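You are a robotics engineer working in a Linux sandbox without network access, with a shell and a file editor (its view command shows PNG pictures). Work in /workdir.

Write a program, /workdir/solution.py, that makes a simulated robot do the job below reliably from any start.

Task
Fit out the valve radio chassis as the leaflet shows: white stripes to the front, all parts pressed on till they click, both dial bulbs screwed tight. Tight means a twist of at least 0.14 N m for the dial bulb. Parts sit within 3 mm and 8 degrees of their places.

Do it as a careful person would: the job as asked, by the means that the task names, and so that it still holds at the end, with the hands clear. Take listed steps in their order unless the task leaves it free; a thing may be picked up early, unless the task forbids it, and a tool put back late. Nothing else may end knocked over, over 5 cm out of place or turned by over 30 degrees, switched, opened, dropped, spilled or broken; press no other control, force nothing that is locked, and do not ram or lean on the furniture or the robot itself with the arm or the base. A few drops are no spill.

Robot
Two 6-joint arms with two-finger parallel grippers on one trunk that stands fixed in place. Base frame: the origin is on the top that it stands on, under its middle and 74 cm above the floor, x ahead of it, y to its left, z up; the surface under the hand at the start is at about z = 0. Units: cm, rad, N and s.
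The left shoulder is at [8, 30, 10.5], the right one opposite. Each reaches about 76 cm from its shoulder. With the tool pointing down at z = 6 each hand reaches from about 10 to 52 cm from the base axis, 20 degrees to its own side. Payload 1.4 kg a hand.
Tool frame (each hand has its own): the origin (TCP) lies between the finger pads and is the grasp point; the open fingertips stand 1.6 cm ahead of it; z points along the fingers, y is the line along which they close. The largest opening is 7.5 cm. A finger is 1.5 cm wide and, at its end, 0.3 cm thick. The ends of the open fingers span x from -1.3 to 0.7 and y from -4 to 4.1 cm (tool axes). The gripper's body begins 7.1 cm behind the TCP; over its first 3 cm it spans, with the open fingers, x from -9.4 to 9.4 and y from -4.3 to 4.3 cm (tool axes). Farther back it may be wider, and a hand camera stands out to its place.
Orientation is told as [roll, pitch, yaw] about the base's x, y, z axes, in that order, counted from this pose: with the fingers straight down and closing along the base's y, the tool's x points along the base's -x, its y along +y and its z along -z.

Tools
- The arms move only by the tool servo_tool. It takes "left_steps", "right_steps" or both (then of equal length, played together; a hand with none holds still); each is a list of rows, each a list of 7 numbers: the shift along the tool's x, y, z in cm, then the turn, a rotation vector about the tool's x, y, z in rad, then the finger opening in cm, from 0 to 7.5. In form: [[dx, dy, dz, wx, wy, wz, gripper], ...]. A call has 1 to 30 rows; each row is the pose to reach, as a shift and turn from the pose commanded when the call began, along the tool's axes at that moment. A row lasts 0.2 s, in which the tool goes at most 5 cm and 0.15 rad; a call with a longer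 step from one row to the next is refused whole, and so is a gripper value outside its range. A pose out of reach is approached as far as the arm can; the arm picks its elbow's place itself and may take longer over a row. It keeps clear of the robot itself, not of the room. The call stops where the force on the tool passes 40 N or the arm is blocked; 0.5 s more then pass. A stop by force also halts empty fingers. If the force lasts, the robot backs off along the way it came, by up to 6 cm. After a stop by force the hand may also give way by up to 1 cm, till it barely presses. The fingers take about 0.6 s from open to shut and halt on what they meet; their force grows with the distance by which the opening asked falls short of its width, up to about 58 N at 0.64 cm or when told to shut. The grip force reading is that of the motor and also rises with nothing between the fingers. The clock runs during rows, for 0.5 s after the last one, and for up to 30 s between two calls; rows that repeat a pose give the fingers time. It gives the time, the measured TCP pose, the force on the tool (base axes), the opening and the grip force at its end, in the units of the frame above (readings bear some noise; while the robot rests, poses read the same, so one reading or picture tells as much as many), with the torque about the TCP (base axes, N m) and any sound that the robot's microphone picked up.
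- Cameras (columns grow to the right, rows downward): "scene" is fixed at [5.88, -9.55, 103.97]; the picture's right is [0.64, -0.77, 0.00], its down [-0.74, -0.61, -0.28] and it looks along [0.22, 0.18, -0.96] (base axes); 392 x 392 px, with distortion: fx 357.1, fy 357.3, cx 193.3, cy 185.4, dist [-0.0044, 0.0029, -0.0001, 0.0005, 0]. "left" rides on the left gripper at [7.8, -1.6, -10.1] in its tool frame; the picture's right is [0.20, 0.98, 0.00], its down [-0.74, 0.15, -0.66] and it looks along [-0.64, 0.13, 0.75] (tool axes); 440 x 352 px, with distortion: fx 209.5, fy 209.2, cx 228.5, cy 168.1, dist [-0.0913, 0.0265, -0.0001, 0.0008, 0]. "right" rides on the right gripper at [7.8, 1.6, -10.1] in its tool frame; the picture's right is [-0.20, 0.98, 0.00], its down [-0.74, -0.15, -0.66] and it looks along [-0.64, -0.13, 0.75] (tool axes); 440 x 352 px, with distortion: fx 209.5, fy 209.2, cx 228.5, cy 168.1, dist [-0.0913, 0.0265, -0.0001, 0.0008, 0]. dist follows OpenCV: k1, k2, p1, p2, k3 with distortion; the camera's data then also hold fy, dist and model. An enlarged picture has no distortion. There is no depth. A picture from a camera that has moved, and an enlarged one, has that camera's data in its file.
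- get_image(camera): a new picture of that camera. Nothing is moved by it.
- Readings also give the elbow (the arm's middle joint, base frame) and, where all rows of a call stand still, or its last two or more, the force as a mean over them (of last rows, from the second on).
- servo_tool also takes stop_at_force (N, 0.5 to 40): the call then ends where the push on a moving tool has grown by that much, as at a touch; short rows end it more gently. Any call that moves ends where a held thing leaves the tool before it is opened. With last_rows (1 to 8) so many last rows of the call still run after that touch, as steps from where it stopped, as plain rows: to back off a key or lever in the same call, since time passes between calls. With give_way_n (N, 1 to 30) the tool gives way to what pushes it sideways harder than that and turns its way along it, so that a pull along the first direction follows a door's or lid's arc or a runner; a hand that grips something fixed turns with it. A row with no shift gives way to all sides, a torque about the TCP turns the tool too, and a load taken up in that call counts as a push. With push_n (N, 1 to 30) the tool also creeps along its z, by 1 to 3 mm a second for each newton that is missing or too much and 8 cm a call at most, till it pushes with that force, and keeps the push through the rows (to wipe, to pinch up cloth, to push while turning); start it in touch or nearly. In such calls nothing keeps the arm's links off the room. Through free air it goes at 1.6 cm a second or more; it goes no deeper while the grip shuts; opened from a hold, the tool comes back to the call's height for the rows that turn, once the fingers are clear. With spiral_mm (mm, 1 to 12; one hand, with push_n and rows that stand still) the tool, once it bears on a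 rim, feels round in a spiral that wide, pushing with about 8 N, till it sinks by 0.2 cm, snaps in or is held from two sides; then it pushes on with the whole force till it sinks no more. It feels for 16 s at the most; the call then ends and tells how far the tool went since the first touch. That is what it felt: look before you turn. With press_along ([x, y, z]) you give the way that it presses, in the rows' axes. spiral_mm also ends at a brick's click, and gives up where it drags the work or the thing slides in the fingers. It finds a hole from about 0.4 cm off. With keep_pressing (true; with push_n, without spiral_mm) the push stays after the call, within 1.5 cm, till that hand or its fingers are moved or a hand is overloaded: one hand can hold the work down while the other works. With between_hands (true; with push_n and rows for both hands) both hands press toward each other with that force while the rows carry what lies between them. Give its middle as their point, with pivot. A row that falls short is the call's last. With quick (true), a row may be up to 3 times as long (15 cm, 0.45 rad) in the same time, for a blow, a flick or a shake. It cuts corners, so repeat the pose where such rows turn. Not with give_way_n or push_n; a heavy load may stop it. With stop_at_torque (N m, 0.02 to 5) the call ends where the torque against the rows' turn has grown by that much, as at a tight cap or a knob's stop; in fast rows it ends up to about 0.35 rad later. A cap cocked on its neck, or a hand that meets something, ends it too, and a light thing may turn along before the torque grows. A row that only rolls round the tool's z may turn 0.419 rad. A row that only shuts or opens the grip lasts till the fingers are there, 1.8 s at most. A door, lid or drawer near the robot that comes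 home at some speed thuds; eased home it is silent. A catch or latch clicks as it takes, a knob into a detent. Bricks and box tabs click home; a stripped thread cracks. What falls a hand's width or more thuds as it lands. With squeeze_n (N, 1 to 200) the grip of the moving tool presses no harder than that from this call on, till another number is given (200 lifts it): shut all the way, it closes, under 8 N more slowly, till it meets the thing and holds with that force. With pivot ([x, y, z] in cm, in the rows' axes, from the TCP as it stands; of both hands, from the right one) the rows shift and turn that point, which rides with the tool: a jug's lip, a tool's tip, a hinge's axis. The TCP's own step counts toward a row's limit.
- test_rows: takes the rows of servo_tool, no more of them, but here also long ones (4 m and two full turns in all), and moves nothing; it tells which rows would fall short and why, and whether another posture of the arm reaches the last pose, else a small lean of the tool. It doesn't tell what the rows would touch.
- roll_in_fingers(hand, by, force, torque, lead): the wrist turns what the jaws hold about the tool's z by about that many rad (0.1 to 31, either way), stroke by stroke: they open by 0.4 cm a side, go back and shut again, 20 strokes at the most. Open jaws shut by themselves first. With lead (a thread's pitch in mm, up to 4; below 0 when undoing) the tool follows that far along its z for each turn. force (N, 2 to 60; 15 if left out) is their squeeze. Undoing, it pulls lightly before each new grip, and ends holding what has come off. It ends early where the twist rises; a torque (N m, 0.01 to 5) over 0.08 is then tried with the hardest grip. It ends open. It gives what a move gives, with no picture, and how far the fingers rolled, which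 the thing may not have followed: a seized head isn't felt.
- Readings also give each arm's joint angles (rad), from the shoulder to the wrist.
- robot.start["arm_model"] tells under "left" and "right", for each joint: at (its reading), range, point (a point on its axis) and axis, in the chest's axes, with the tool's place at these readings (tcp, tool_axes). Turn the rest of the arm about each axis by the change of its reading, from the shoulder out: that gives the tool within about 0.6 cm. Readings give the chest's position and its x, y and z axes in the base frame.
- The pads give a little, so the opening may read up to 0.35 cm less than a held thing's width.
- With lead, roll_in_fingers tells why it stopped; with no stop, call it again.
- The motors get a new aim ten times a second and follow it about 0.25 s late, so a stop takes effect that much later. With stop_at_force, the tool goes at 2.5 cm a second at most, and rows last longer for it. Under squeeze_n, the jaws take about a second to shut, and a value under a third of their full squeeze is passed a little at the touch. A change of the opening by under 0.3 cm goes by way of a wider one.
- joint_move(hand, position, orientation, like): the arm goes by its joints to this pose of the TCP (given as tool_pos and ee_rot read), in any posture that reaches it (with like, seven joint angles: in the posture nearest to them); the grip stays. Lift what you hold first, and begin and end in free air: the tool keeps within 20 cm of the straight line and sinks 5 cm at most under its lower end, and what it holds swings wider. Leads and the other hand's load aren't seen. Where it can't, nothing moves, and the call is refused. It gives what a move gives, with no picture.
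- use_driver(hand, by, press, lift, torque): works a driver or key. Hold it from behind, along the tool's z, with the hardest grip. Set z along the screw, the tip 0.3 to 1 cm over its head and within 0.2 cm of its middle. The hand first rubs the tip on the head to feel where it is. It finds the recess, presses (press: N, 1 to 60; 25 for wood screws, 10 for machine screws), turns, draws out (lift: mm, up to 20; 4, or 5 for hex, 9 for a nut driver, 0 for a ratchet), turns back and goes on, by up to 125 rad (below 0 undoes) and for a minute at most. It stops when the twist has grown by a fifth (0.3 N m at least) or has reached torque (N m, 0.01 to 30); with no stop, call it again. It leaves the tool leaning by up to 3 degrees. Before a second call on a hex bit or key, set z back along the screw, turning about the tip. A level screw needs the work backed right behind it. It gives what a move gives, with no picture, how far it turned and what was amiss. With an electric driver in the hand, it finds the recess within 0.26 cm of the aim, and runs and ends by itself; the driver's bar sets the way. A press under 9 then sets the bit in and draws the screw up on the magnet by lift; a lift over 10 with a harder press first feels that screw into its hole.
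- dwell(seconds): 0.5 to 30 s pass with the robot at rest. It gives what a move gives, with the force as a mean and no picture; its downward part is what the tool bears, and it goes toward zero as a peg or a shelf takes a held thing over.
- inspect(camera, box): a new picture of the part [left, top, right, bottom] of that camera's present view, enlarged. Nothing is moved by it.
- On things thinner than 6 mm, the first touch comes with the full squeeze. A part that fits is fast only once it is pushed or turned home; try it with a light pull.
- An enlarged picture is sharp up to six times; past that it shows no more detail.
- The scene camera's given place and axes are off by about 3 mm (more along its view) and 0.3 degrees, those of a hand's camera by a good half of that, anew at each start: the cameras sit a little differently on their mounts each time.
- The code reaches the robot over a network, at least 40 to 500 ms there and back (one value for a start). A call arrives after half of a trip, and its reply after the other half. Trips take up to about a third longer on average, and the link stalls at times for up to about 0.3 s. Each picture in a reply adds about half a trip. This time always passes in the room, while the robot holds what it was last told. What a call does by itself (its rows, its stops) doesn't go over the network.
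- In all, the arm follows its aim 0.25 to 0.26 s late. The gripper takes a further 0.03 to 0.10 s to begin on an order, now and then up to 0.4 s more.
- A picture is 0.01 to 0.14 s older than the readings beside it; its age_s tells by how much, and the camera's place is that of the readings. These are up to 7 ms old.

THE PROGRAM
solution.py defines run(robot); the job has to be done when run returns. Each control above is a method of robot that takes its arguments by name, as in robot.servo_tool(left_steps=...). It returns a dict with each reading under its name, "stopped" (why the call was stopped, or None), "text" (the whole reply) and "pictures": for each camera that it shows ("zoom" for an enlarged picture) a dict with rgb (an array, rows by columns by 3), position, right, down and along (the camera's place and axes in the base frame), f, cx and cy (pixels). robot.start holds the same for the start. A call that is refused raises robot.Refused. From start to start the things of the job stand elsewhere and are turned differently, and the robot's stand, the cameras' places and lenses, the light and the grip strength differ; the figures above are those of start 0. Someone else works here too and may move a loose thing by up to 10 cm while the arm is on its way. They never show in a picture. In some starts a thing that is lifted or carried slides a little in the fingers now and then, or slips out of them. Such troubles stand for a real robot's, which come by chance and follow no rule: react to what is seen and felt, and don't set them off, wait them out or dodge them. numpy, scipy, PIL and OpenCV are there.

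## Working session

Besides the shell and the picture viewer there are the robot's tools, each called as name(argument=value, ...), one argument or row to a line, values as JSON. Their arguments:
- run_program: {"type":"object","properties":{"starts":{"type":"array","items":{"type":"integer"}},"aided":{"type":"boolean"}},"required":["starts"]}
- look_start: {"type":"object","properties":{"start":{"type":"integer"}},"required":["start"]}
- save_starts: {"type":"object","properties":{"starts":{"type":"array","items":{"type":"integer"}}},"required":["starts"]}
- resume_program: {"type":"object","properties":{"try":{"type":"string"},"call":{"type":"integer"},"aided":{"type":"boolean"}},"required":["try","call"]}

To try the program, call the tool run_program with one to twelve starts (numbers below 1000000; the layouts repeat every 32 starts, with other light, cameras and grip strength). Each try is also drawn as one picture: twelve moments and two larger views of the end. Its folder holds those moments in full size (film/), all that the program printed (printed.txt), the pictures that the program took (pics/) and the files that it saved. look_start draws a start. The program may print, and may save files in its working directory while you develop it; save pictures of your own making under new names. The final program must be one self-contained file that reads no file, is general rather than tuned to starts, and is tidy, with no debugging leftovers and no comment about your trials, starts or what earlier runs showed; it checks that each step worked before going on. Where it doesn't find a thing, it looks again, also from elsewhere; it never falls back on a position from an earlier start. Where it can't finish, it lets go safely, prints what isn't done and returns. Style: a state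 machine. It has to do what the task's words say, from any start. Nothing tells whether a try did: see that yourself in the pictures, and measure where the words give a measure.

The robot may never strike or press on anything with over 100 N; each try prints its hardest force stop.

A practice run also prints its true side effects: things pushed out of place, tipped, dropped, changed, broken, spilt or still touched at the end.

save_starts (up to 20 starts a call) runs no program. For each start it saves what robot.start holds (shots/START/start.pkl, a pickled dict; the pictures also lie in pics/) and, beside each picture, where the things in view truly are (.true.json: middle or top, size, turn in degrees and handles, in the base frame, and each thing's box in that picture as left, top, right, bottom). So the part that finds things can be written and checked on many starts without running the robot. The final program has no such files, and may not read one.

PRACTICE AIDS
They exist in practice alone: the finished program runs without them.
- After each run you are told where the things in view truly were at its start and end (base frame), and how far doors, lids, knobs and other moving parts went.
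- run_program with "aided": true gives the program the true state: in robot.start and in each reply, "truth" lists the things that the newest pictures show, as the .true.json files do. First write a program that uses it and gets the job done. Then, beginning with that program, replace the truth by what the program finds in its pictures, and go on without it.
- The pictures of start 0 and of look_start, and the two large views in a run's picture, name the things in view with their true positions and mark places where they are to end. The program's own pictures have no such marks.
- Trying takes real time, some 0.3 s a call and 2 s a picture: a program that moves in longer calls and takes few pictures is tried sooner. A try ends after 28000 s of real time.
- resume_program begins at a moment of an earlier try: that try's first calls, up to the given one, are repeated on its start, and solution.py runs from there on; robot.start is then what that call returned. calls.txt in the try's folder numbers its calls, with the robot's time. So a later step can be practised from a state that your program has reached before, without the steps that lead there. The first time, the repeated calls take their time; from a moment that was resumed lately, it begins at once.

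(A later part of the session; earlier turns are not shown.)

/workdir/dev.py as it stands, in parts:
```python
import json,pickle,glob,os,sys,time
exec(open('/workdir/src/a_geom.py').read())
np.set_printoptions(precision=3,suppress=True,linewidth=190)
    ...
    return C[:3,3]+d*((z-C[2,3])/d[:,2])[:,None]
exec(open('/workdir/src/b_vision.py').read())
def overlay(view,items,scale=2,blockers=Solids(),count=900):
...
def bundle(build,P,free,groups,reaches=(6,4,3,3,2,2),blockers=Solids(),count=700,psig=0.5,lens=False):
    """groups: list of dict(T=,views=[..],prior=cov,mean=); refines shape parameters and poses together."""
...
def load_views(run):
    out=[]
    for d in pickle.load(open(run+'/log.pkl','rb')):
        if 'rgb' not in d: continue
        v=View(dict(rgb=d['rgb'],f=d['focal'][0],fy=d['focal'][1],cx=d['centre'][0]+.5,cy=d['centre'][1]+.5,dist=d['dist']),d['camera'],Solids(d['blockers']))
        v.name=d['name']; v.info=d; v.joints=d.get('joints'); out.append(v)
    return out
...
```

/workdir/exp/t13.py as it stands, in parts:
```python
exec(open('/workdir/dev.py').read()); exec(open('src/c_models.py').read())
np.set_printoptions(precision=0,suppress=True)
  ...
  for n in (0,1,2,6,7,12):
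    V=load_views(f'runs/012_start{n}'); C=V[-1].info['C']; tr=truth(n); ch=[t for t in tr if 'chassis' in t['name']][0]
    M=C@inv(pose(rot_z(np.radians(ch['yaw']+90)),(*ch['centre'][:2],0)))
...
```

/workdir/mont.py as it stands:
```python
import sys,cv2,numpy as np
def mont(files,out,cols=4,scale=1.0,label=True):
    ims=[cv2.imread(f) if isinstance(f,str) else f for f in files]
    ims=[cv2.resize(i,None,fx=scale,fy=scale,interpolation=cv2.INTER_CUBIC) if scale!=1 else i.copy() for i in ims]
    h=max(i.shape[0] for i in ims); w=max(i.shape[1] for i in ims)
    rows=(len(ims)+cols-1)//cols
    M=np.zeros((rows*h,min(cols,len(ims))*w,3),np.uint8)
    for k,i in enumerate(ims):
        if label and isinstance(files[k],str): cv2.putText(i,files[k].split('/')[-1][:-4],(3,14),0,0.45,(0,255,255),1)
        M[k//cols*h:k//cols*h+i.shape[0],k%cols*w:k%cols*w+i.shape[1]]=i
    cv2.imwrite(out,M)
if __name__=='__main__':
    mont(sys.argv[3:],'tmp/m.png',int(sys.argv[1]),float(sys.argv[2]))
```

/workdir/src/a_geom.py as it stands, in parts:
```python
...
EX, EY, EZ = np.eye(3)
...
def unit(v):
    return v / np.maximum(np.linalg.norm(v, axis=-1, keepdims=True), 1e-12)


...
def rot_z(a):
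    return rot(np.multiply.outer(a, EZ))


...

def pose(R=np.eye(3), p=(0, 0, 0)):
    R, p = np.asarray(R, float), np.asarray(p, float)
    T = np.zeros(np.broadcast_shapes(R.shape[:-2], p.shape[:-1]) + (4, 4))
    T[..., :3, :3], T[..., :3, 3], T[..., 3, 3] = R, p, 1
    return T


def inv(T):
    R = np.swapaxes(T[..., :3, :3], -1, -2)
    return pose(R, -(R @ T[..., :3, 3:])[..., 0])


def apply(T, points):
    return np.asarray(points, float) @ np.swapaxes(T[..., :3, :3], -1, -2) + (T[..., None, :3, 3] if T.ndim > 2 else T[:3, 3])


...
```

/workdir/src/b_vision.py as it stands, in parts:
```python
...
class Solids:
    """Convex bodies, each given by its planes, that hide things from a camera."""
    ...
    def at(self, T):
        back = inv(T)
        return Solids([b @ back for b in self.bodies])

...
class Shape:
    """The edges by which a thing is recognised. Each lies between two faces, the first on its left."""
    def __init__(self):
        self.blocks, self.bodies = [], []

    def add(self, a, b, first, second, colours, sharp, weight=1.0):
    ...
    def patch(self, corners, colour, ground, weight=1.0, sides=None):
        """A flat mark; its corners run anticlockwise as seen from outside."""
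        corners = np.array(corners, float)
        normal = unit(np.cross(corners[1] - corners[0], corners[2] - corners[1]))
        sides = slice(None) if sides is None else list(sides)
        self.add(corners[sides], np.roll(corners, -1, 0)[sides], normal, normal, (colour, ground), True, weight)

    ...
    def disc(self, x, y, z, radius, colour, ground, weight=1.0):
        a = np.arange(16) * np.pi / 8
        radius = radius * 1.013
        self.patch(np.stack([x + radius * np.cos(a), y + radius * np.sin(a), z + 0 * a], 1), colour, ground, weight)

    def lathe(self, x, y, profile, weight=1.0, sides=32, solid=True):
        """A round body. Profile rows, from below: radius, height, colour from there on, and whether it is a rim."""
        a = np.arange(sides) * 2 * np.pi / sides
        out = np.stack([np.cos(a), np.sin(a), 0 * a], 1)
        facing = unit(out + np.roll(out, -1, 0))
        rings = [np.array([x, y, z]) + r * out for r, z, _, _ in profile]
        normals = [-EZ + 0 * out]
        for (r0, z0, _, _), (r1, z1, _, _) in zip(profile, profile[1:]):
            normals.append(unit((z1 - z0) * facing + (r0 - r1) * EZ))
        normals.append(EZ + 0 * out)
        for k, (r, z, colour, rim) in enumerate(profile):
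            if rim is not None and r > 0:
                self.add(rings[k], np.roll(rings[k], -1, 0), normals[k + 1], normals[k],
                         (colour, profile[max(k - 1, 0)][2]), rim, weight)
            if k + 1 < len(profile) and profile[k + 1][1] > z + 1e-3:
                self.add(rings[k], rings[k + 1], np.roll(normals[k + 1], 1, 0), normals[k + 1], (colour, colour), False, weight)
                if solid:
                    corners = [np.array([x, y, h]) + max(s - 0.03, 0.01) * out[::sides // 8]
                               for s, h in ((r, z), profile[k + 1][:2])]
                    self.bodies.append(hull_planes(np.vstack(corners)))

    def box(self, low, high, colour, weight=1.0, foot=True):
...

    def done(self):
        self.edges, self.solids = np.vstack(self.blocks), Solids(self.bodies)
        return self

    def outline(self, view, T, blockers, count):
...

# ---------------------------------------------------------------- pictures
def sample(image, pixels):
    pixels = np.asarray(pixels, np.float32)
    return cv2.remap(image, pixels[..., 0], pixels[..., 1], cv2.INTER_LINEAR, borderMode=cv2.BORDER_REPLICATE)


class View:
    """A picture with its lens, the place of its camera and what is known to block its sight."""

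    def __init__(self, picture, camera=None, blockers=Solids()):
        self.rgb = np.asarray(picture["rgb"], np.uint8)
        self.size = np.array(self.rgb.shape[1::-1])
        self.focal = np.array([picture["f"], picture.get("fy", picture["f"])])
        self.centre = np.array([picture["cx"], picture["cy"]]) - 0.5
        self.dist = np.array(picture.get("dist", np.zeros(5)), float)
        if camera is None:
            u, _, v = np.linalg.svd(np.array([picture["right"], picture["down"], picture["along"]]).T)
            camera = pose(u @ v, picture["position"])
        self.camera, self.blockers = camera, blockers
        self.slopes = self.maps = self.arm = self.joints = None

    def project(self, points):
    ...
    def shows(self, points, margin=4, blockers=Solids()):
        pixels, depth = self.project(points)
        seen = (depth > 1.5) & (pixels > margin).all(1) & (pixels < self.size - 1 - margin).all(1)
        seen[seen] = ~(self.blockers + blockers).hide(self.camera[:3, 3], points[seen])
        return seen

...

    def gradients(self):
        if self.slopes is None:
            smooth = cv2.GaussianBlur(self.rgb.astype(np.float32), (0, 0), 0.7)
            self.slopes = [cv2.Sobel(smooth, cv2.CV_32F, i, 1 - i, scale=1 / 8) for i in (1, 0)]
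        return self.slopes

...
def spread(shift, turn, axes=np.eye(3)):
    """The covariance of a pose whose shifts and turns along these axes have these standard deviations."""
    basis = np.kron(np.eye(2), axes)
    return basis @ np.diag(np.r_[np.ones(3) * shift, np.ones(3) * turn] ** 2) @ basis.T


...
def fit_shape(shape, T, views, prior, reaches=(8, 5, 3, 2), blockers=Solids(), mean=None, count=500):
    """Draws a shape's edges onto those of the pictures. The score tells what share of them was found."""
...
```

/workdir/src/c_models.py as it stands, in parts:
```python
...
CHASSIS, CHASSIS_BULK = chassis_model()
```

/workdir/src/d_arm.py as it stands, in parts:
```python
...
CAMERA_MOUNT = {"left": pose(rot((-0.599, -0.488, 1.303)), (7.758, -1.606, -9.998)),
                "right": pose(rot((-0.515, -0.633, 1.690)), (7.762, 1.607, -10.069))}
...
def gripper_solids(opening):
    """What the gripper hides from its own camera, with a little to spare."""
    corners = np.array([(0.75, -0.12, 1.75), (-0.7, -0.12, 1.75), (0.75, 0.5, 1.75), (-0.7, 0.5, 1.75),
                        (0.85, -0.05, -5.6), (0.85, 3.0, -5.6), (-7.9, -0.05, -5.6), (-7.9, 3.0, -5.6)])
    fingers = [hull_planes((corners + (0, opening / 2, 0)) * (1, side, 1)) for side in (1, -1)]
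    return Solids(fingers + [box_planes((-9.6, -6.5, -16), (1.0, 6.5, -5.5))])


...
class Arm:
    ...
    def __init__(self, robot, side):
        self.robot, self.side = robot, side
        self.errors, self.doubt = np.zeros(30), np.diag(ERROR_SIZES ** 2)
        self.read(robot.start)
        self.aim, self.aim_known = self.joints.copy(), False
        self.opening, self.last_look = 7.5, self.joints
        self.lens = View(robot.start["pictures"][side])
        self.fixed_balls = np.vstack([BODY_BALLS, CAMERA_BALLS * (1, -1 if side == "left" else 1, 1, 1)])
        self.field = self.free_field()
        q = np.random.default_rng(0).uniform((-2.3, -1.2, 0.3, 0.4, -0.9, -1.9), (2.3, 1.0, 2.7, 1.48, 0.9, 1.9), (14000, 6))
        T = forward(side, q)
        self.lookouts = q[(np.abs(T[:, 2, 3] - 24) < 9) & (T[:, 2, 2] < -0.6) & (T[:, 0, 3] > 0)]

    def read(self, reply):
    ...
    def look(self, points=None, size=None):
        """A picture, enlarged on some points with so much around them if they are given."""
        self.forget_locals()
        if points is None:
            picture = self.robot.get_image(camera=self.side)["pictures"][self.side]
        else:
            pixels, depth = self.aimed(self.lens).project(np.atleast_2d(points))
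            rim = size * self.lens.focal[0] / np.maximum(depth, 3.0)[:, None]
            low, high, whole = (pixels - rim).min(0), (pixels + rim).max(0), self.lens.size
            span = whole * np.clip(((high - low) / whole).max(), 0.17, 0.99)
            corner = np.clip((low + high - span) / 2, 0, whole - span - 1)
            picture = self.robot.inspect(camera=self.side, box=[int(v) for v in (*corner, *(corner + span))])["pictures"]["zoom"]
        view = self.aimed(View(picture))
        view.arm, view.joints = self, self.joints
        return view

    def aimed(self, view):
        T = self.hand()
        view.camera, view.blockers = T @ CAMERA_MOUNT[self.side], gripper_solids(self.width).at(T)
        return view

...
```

View /workdir/tmp/m.png

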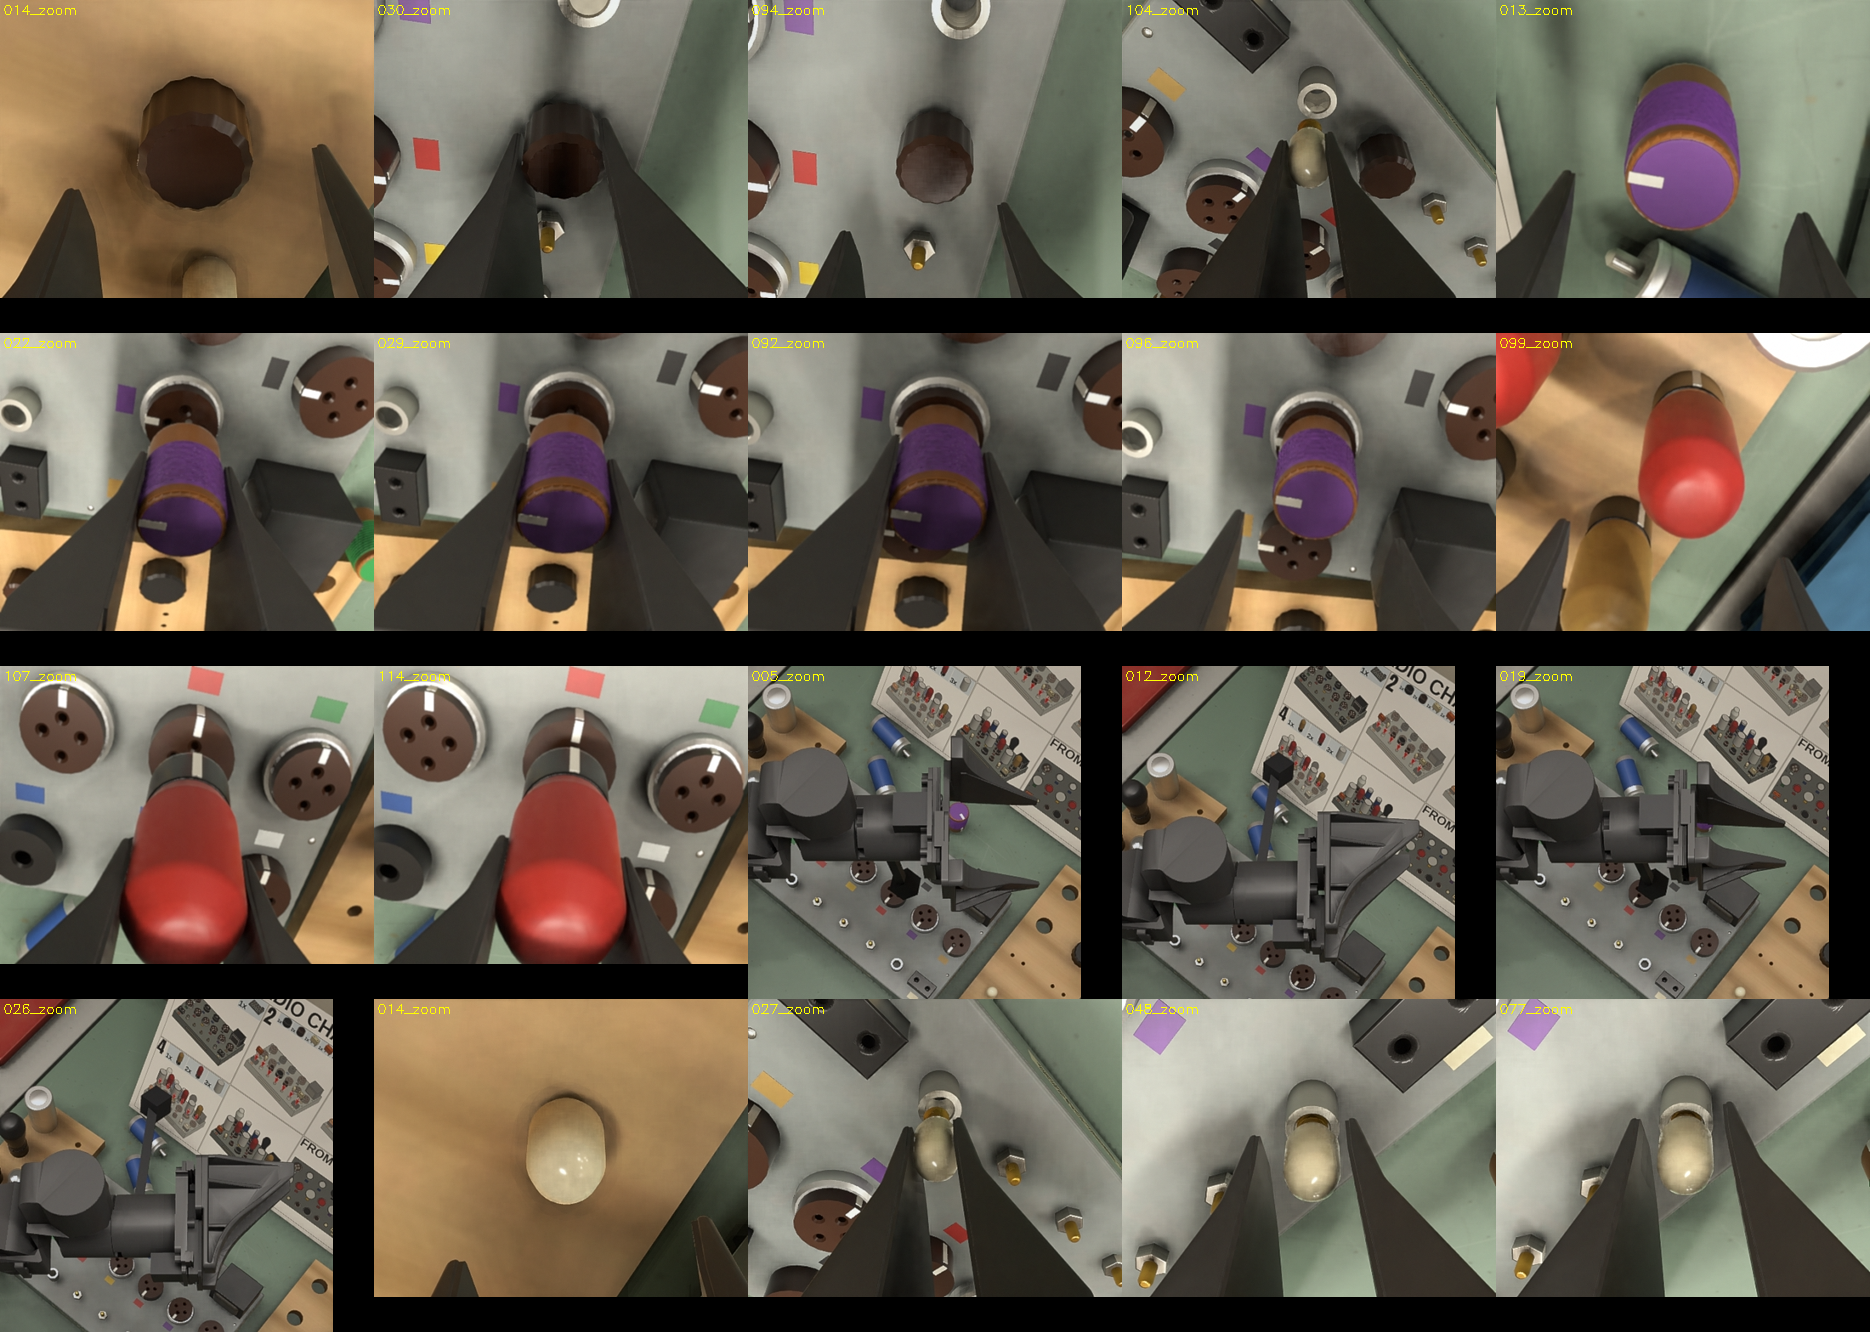

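```bash
cd /workdir && python3 - <<'EOF'
s=open('src/b_vision.py').read()
s=s.replace('''        self.blocks, self.bodies = [], []
''','''        self.blocks, self.bodies, self.tints = [], [], [np.zeros((0, 9))]
''')
s=s.replace('''    def done(self):
        self.edges, self.solids = np.vstack(self.blocks), Solids(self.bodies)
        return self
''','''    def tint(self, points, normals, colour):
        """Spots on the surface whose colour is known."""
        self.tints.append(np.hstack(np.broadcast_arrays(np.atleast_2d(points), normals, colour)).astype(float))

    def band(self, radius, heights, colour):
        for z in heights:
            self.tint(radius * circle(10) + z * EZ, circle(10), colour)

    def lid(self, radius, z, colour):
        self.tint(radius * circle(5) + z * EZ, EZ, colour)

    def done(self):
        self.edges, self.solids, self.spots = np.vstack(self.blocks), Solids(self.bodies), np.vstack(self.tints)
        return self
''')
s=s.replace('''        a = np.arange(16) * np.pi / 8
        radius = radius * 1.013
        self.patch(np.stack([x + radius * np.cos(a), y + radius * np.sin(a), z + 0 * a], 1), colour, ground, weight)
''','''        self.patch(1.013 * radius * circle(16) + (x, y, z), colour, ground, weight)
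''')
s=s.replace('''        a = np.arange(sides) * 2 * np.pi / sides
        out = np.stack([np.cos(a), np.sin(a), 0 * a], 1)
''','''        out = circle(sides)
''')
s=s.replace('''# ---------------------------------------------------------------- pictures
''','''# ---------------------------------------------------------------- pictures
MAT, WOOD = (130, 143, 121), (215, 168, 112)


def colour_density(pixels, colour):
    """How likely these pixels are for a surface of this colour, be it in shade or glossy."""
    colour = np.array(colour, float)
    covariance = 0.3 ** 2 * np.outer(colour, colour) + 20.0 ** 2 + (3 + colour.max() / 60) ** 2 * np.eye(3)
    root = np.linalg.inv(np.linalg.cholesky(covariance)).astype(np.float32)
    off = (pixels - colour.astype(np.float32)) @ root.T
    return np.linalg.det(root) * (1 + np.einsum("...i,...i", off, off) / 8) ** -5.5


def likeness(pixels, colour):
    own = colour_density(pixels, colour)
    return own / (own + 6e-6 + sum(colour_density(pixels, c) for c in (MAT, WOOD) if c != tuple(colour)))


''')
s=s.replace('''        self.slopes = self.maps = self.arm = self.joints = None
''','''        self.gain, self.paints = np.ones(3, np.float32), {}
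        self.slopes = self.maps = None
''')
s=s.replace('''    def gradients(self):''','''    def paint(self, colour):
        """How much each pixel looks like this colour, from 0 to 1."""
        colour = tuple(int(c) for c in colour)
        if colour not in self.paints:
            smooth = cv2.GaussianBlur(self.rgb.astype(np.float32), (0, 0), 0.8) * self.gain
            self.paints[colour] = (255 * likeness(smooth, colour)).astype(np.uint8)
        return self.paints[colour]

    def spot_matches(self, spots, poses, blockers=None):
        """For each pose and spot: how well its colour is met (0 to 1), and how squarely it is seen."""
        points = apply(poses, spots[:, :3])
        facing = (unit(self.camera[:3, 3] - points) * (spots[:, 3:6] @ np.swapaxes(poses[:, :3, :3], 1, 2))).sum(-1)
        pixels, depth = self.project(points)
        seen = (facing > 0.2) & (depth > 1.5) & (pixels > 0).all(-1) & (pixels < self.size - 1).all(-1)
        if blockers is not None:
            seen[seen] = self.shows(points[seen], 0, blockers)
        x, y = np.rint(np.where(seen[..., None], pixels, 0)).astype(int).transpose(2, 0, 1)
        matches = np.zeros(seen.shape)
        for colour in np.unique(spots[:, 6:], axis=0):
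            k = (spots[:, 6:] == colour).all(1)
            matches[:, k] = self.paint(colour)[y[:, k], x[:, k]] / 255
        return matches, seen * facing

    def gradients(self):''')
s=s.replace('"""How much each pixel looks like this colour, from 0 to 1."""','"""How much each pixel looks like this colour, from 0 to 255."""')
open('src/b_vision.py','w').write(s)
s=open('src/a_geom.py').read()
s=s.replace('''def pose(R=''','''def circle(count):
    return rot_z(np.arange(count) * 2 * np.pi / count)[:, :, 0]


def grid(x0, x1, y0, y1, step, z=0.0):
    x, y = np.meshgrid(np.arange(x0, x1 + 1e-6, step), np.arange(y0, y1 + 1e-6, step))
    return np.c_[x.ravel(), y.ravel(), np.full(x.size, z)]


def pose(R=''')
open('src/a_geom.py','w').write(s)
s=open('src/d_arm.py').read()
s=s.replace('''        view = self.aimed(View(picture))
        view.arm, view.joints = self, self.joints
        return view
''','''        return self.aimed(View(picture))
''')
s=s.replace('''        view.camera, view.blockers = T @ CAMERA_MOUNT[self.side], gripper_solids(self.width).at(T)
''','''        view.camera, view.blockers, view.gain = T @ CAMERA_MOUNT[self.side], gripper_solids(self.width).at(T), self.gain
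''')
s=s.replace('''        self.lens = View(robot.start["pictures"][side])
''','''        self.lens, self.gain = View(robot.start["pictures"][side]), np.ones(3, np.float32)
''')
open('src/d_arm.py','w').write(s)
EOF
cat > exp/t14.py <<'EOF'
exec(open('/workdir/dev.py').read()); exec(open('src/c_models.py').read())
ORANGE,PAPER,RUST=(235,125,55),(235,222,200),(125,68,35)
def board(P):
    s=Shape(); s.box((-P['a'],-P['b'],0),(P['a'],P['b'],P['h']),WOOD)
    for x,y in((12.8,3.5),(12.8,-3.5),(6.4,3.5)): s.disc(x,y,P['h'],P['r'],(60,60,50),WOOD)
    return s.done()
def tray(P):
    s=Shape(); a,b,h,c,f=P['a'],P['b'],P['h'],P['c'],P['f']
    s.patch([(a,c-b,h),(a,b-c,h),(a-c,b,h),(c-a,b,h),(-a,b-c,h),(-a,c-b,h),(c-a,-b,h),(a-c,-b,h)],ORANGE,MAT); return s.done()
def wheel(P):
    s=Shape(); s.lathe(0,0,[(P['r'],0,RUST,False),(P['r'],P['t'],RUST,False),(P['q'],P['u'],RUST,None),(P['q'],P['h'],RUST,True)]); return s.done()
def leaf(P):
    s=Shape(); u=np.array([np.sin(P['l']),0,np.cos(P['l'])]); w=P['w']*EY
    s.patch([w+P['z']*u,-w+P['z']*u,-w+P['h']*u,w+P['h']*u],PAPER,None); return s.done()
runs=[load_views(f'runs/012_start{n}')[1:] for n in(0,1,2,6,7,12)]
def go(build,P,free,at,reach=(14,10,6,4,3,2,2)):
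    G=[]
    for V in runs:
        C=V[-1].info['C']; T=C@pose(p=at)
        for v in V: v.blockers=v.blockers+CHASSIS.solids.at(C)
        pr=spread([3,3,.01],[.001,.001,.05]); T=fit_shape(build(P),T,V,pr,(20,14,10,6)).T
        G.append(dict(T=T,mean=T,prior=pr,views=V,C=C))
    P=bundle(build,P,free,G,reach[2:],count=200,psig=.7)
    for g in G: D=inv(g['C'])@g['T']; print('   ',D[:2,3],'%.1f'%np.degrees(np.arctan2(D[1,0],D[0,0])),'%.2f'%g['score'])
go(board,dict(a=16,b=6.7,h=2,r=1.15),['a','b','h','r'],(5,-25.7,0))
go(tray,dict(a=8.1,b=6.5,h=3,c=.6,f=.3),['a','b','h','c'],(-1.5,-42.7,0))
go(wheel,dict(r=4.3,t=.4,q=2.2,u=3,h=5),['r','t','q','u','h'],(14.7,-42.7,0))
go(leaf,dict(l=.52,w=21,z=.2,h=30.4),['l','w','z','h'],(23.4,0,0))
go(leaf,dict(l=.52,w=21,z=.2,h=30.4),['l','h'],(23.4,-61,0))
EOF
python3 exp/t14.py
```

```text
score 0.289 a=15.729(3.7) b=6.698(1.3) h=1.973(2.6) r=1.153(2.3) []
    [  4.921 -25.656] 0.1 0.38
    [  4.13  -26.574] 2.7 0.18
    [  5.014 -25.73 ] -0.2 0.25
    [  4.902 -25.728] 0.4 0.31
    [  4.781 -25.712] -0.1 0.34
    [  4.961 -25.387] -0.2 0.26
score 0.517 a=8.020(1.3) b=6.479(1.3) h=2.484(1.8) c=0.795(4.9) []
    [ -1.462 -42.293] -0.2 0.59
    [  0.769 -42.27 ] 3.5 0.57
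    [ -1.46  -42.481] -0.1 0.40
    [ -1.591 -42.65 ] 0.1 0.37
    [ -1.517 -42.45 ] 0.3 0.53
    [ -1.669 -42.395] -0.3 0.65
score 0.414 r=4.614(1.8) t=0.231(6.7) q=2.126(2.3) u=2.541(25.8) h=4.126(4.8) []
    [ 14.609 -42.443] 0.1 0.46
    [ 16.8   -41.497] 0.1 0.52
    [ 14.669 -42.878] 0.1 0.34
    [ 14.751 -42.86 ] 0.0 0.36
    [ 14.59  -42.858] -0.1 0.40
    [ 14.389 -42.547] 0.0 0.40
score 0.696 l=0.529(0.2) w=21.101(1.1) z=0.533(2.9) h=30.662(3.4) []
    [23.54   0.028] -0.1 0.73
    [23.045  1.773] 3.5 0.70
    [23.525  0.097] -0.2 0.68
    [23.586  0.012] 0.4 0.70
    [23.122 -1.17 ] -0.6 0.67
    [23.439 -0.113] 0.0 0.69
score 0.588 l=0.517(0.2) h=30.370(4.5) []
    [ 23.752 -60.925] 0.6 0.72
    [ 27.345 -59.305] 3.7 0.64
    [ 24.372 -61.458] 2.8 0.47
    [ 24.178 -61.055] 0.5 0.45
    [ 23.977 -61.481] 0.5 0.60
    [ 23.882 -61.008] 0.1 0.65
```

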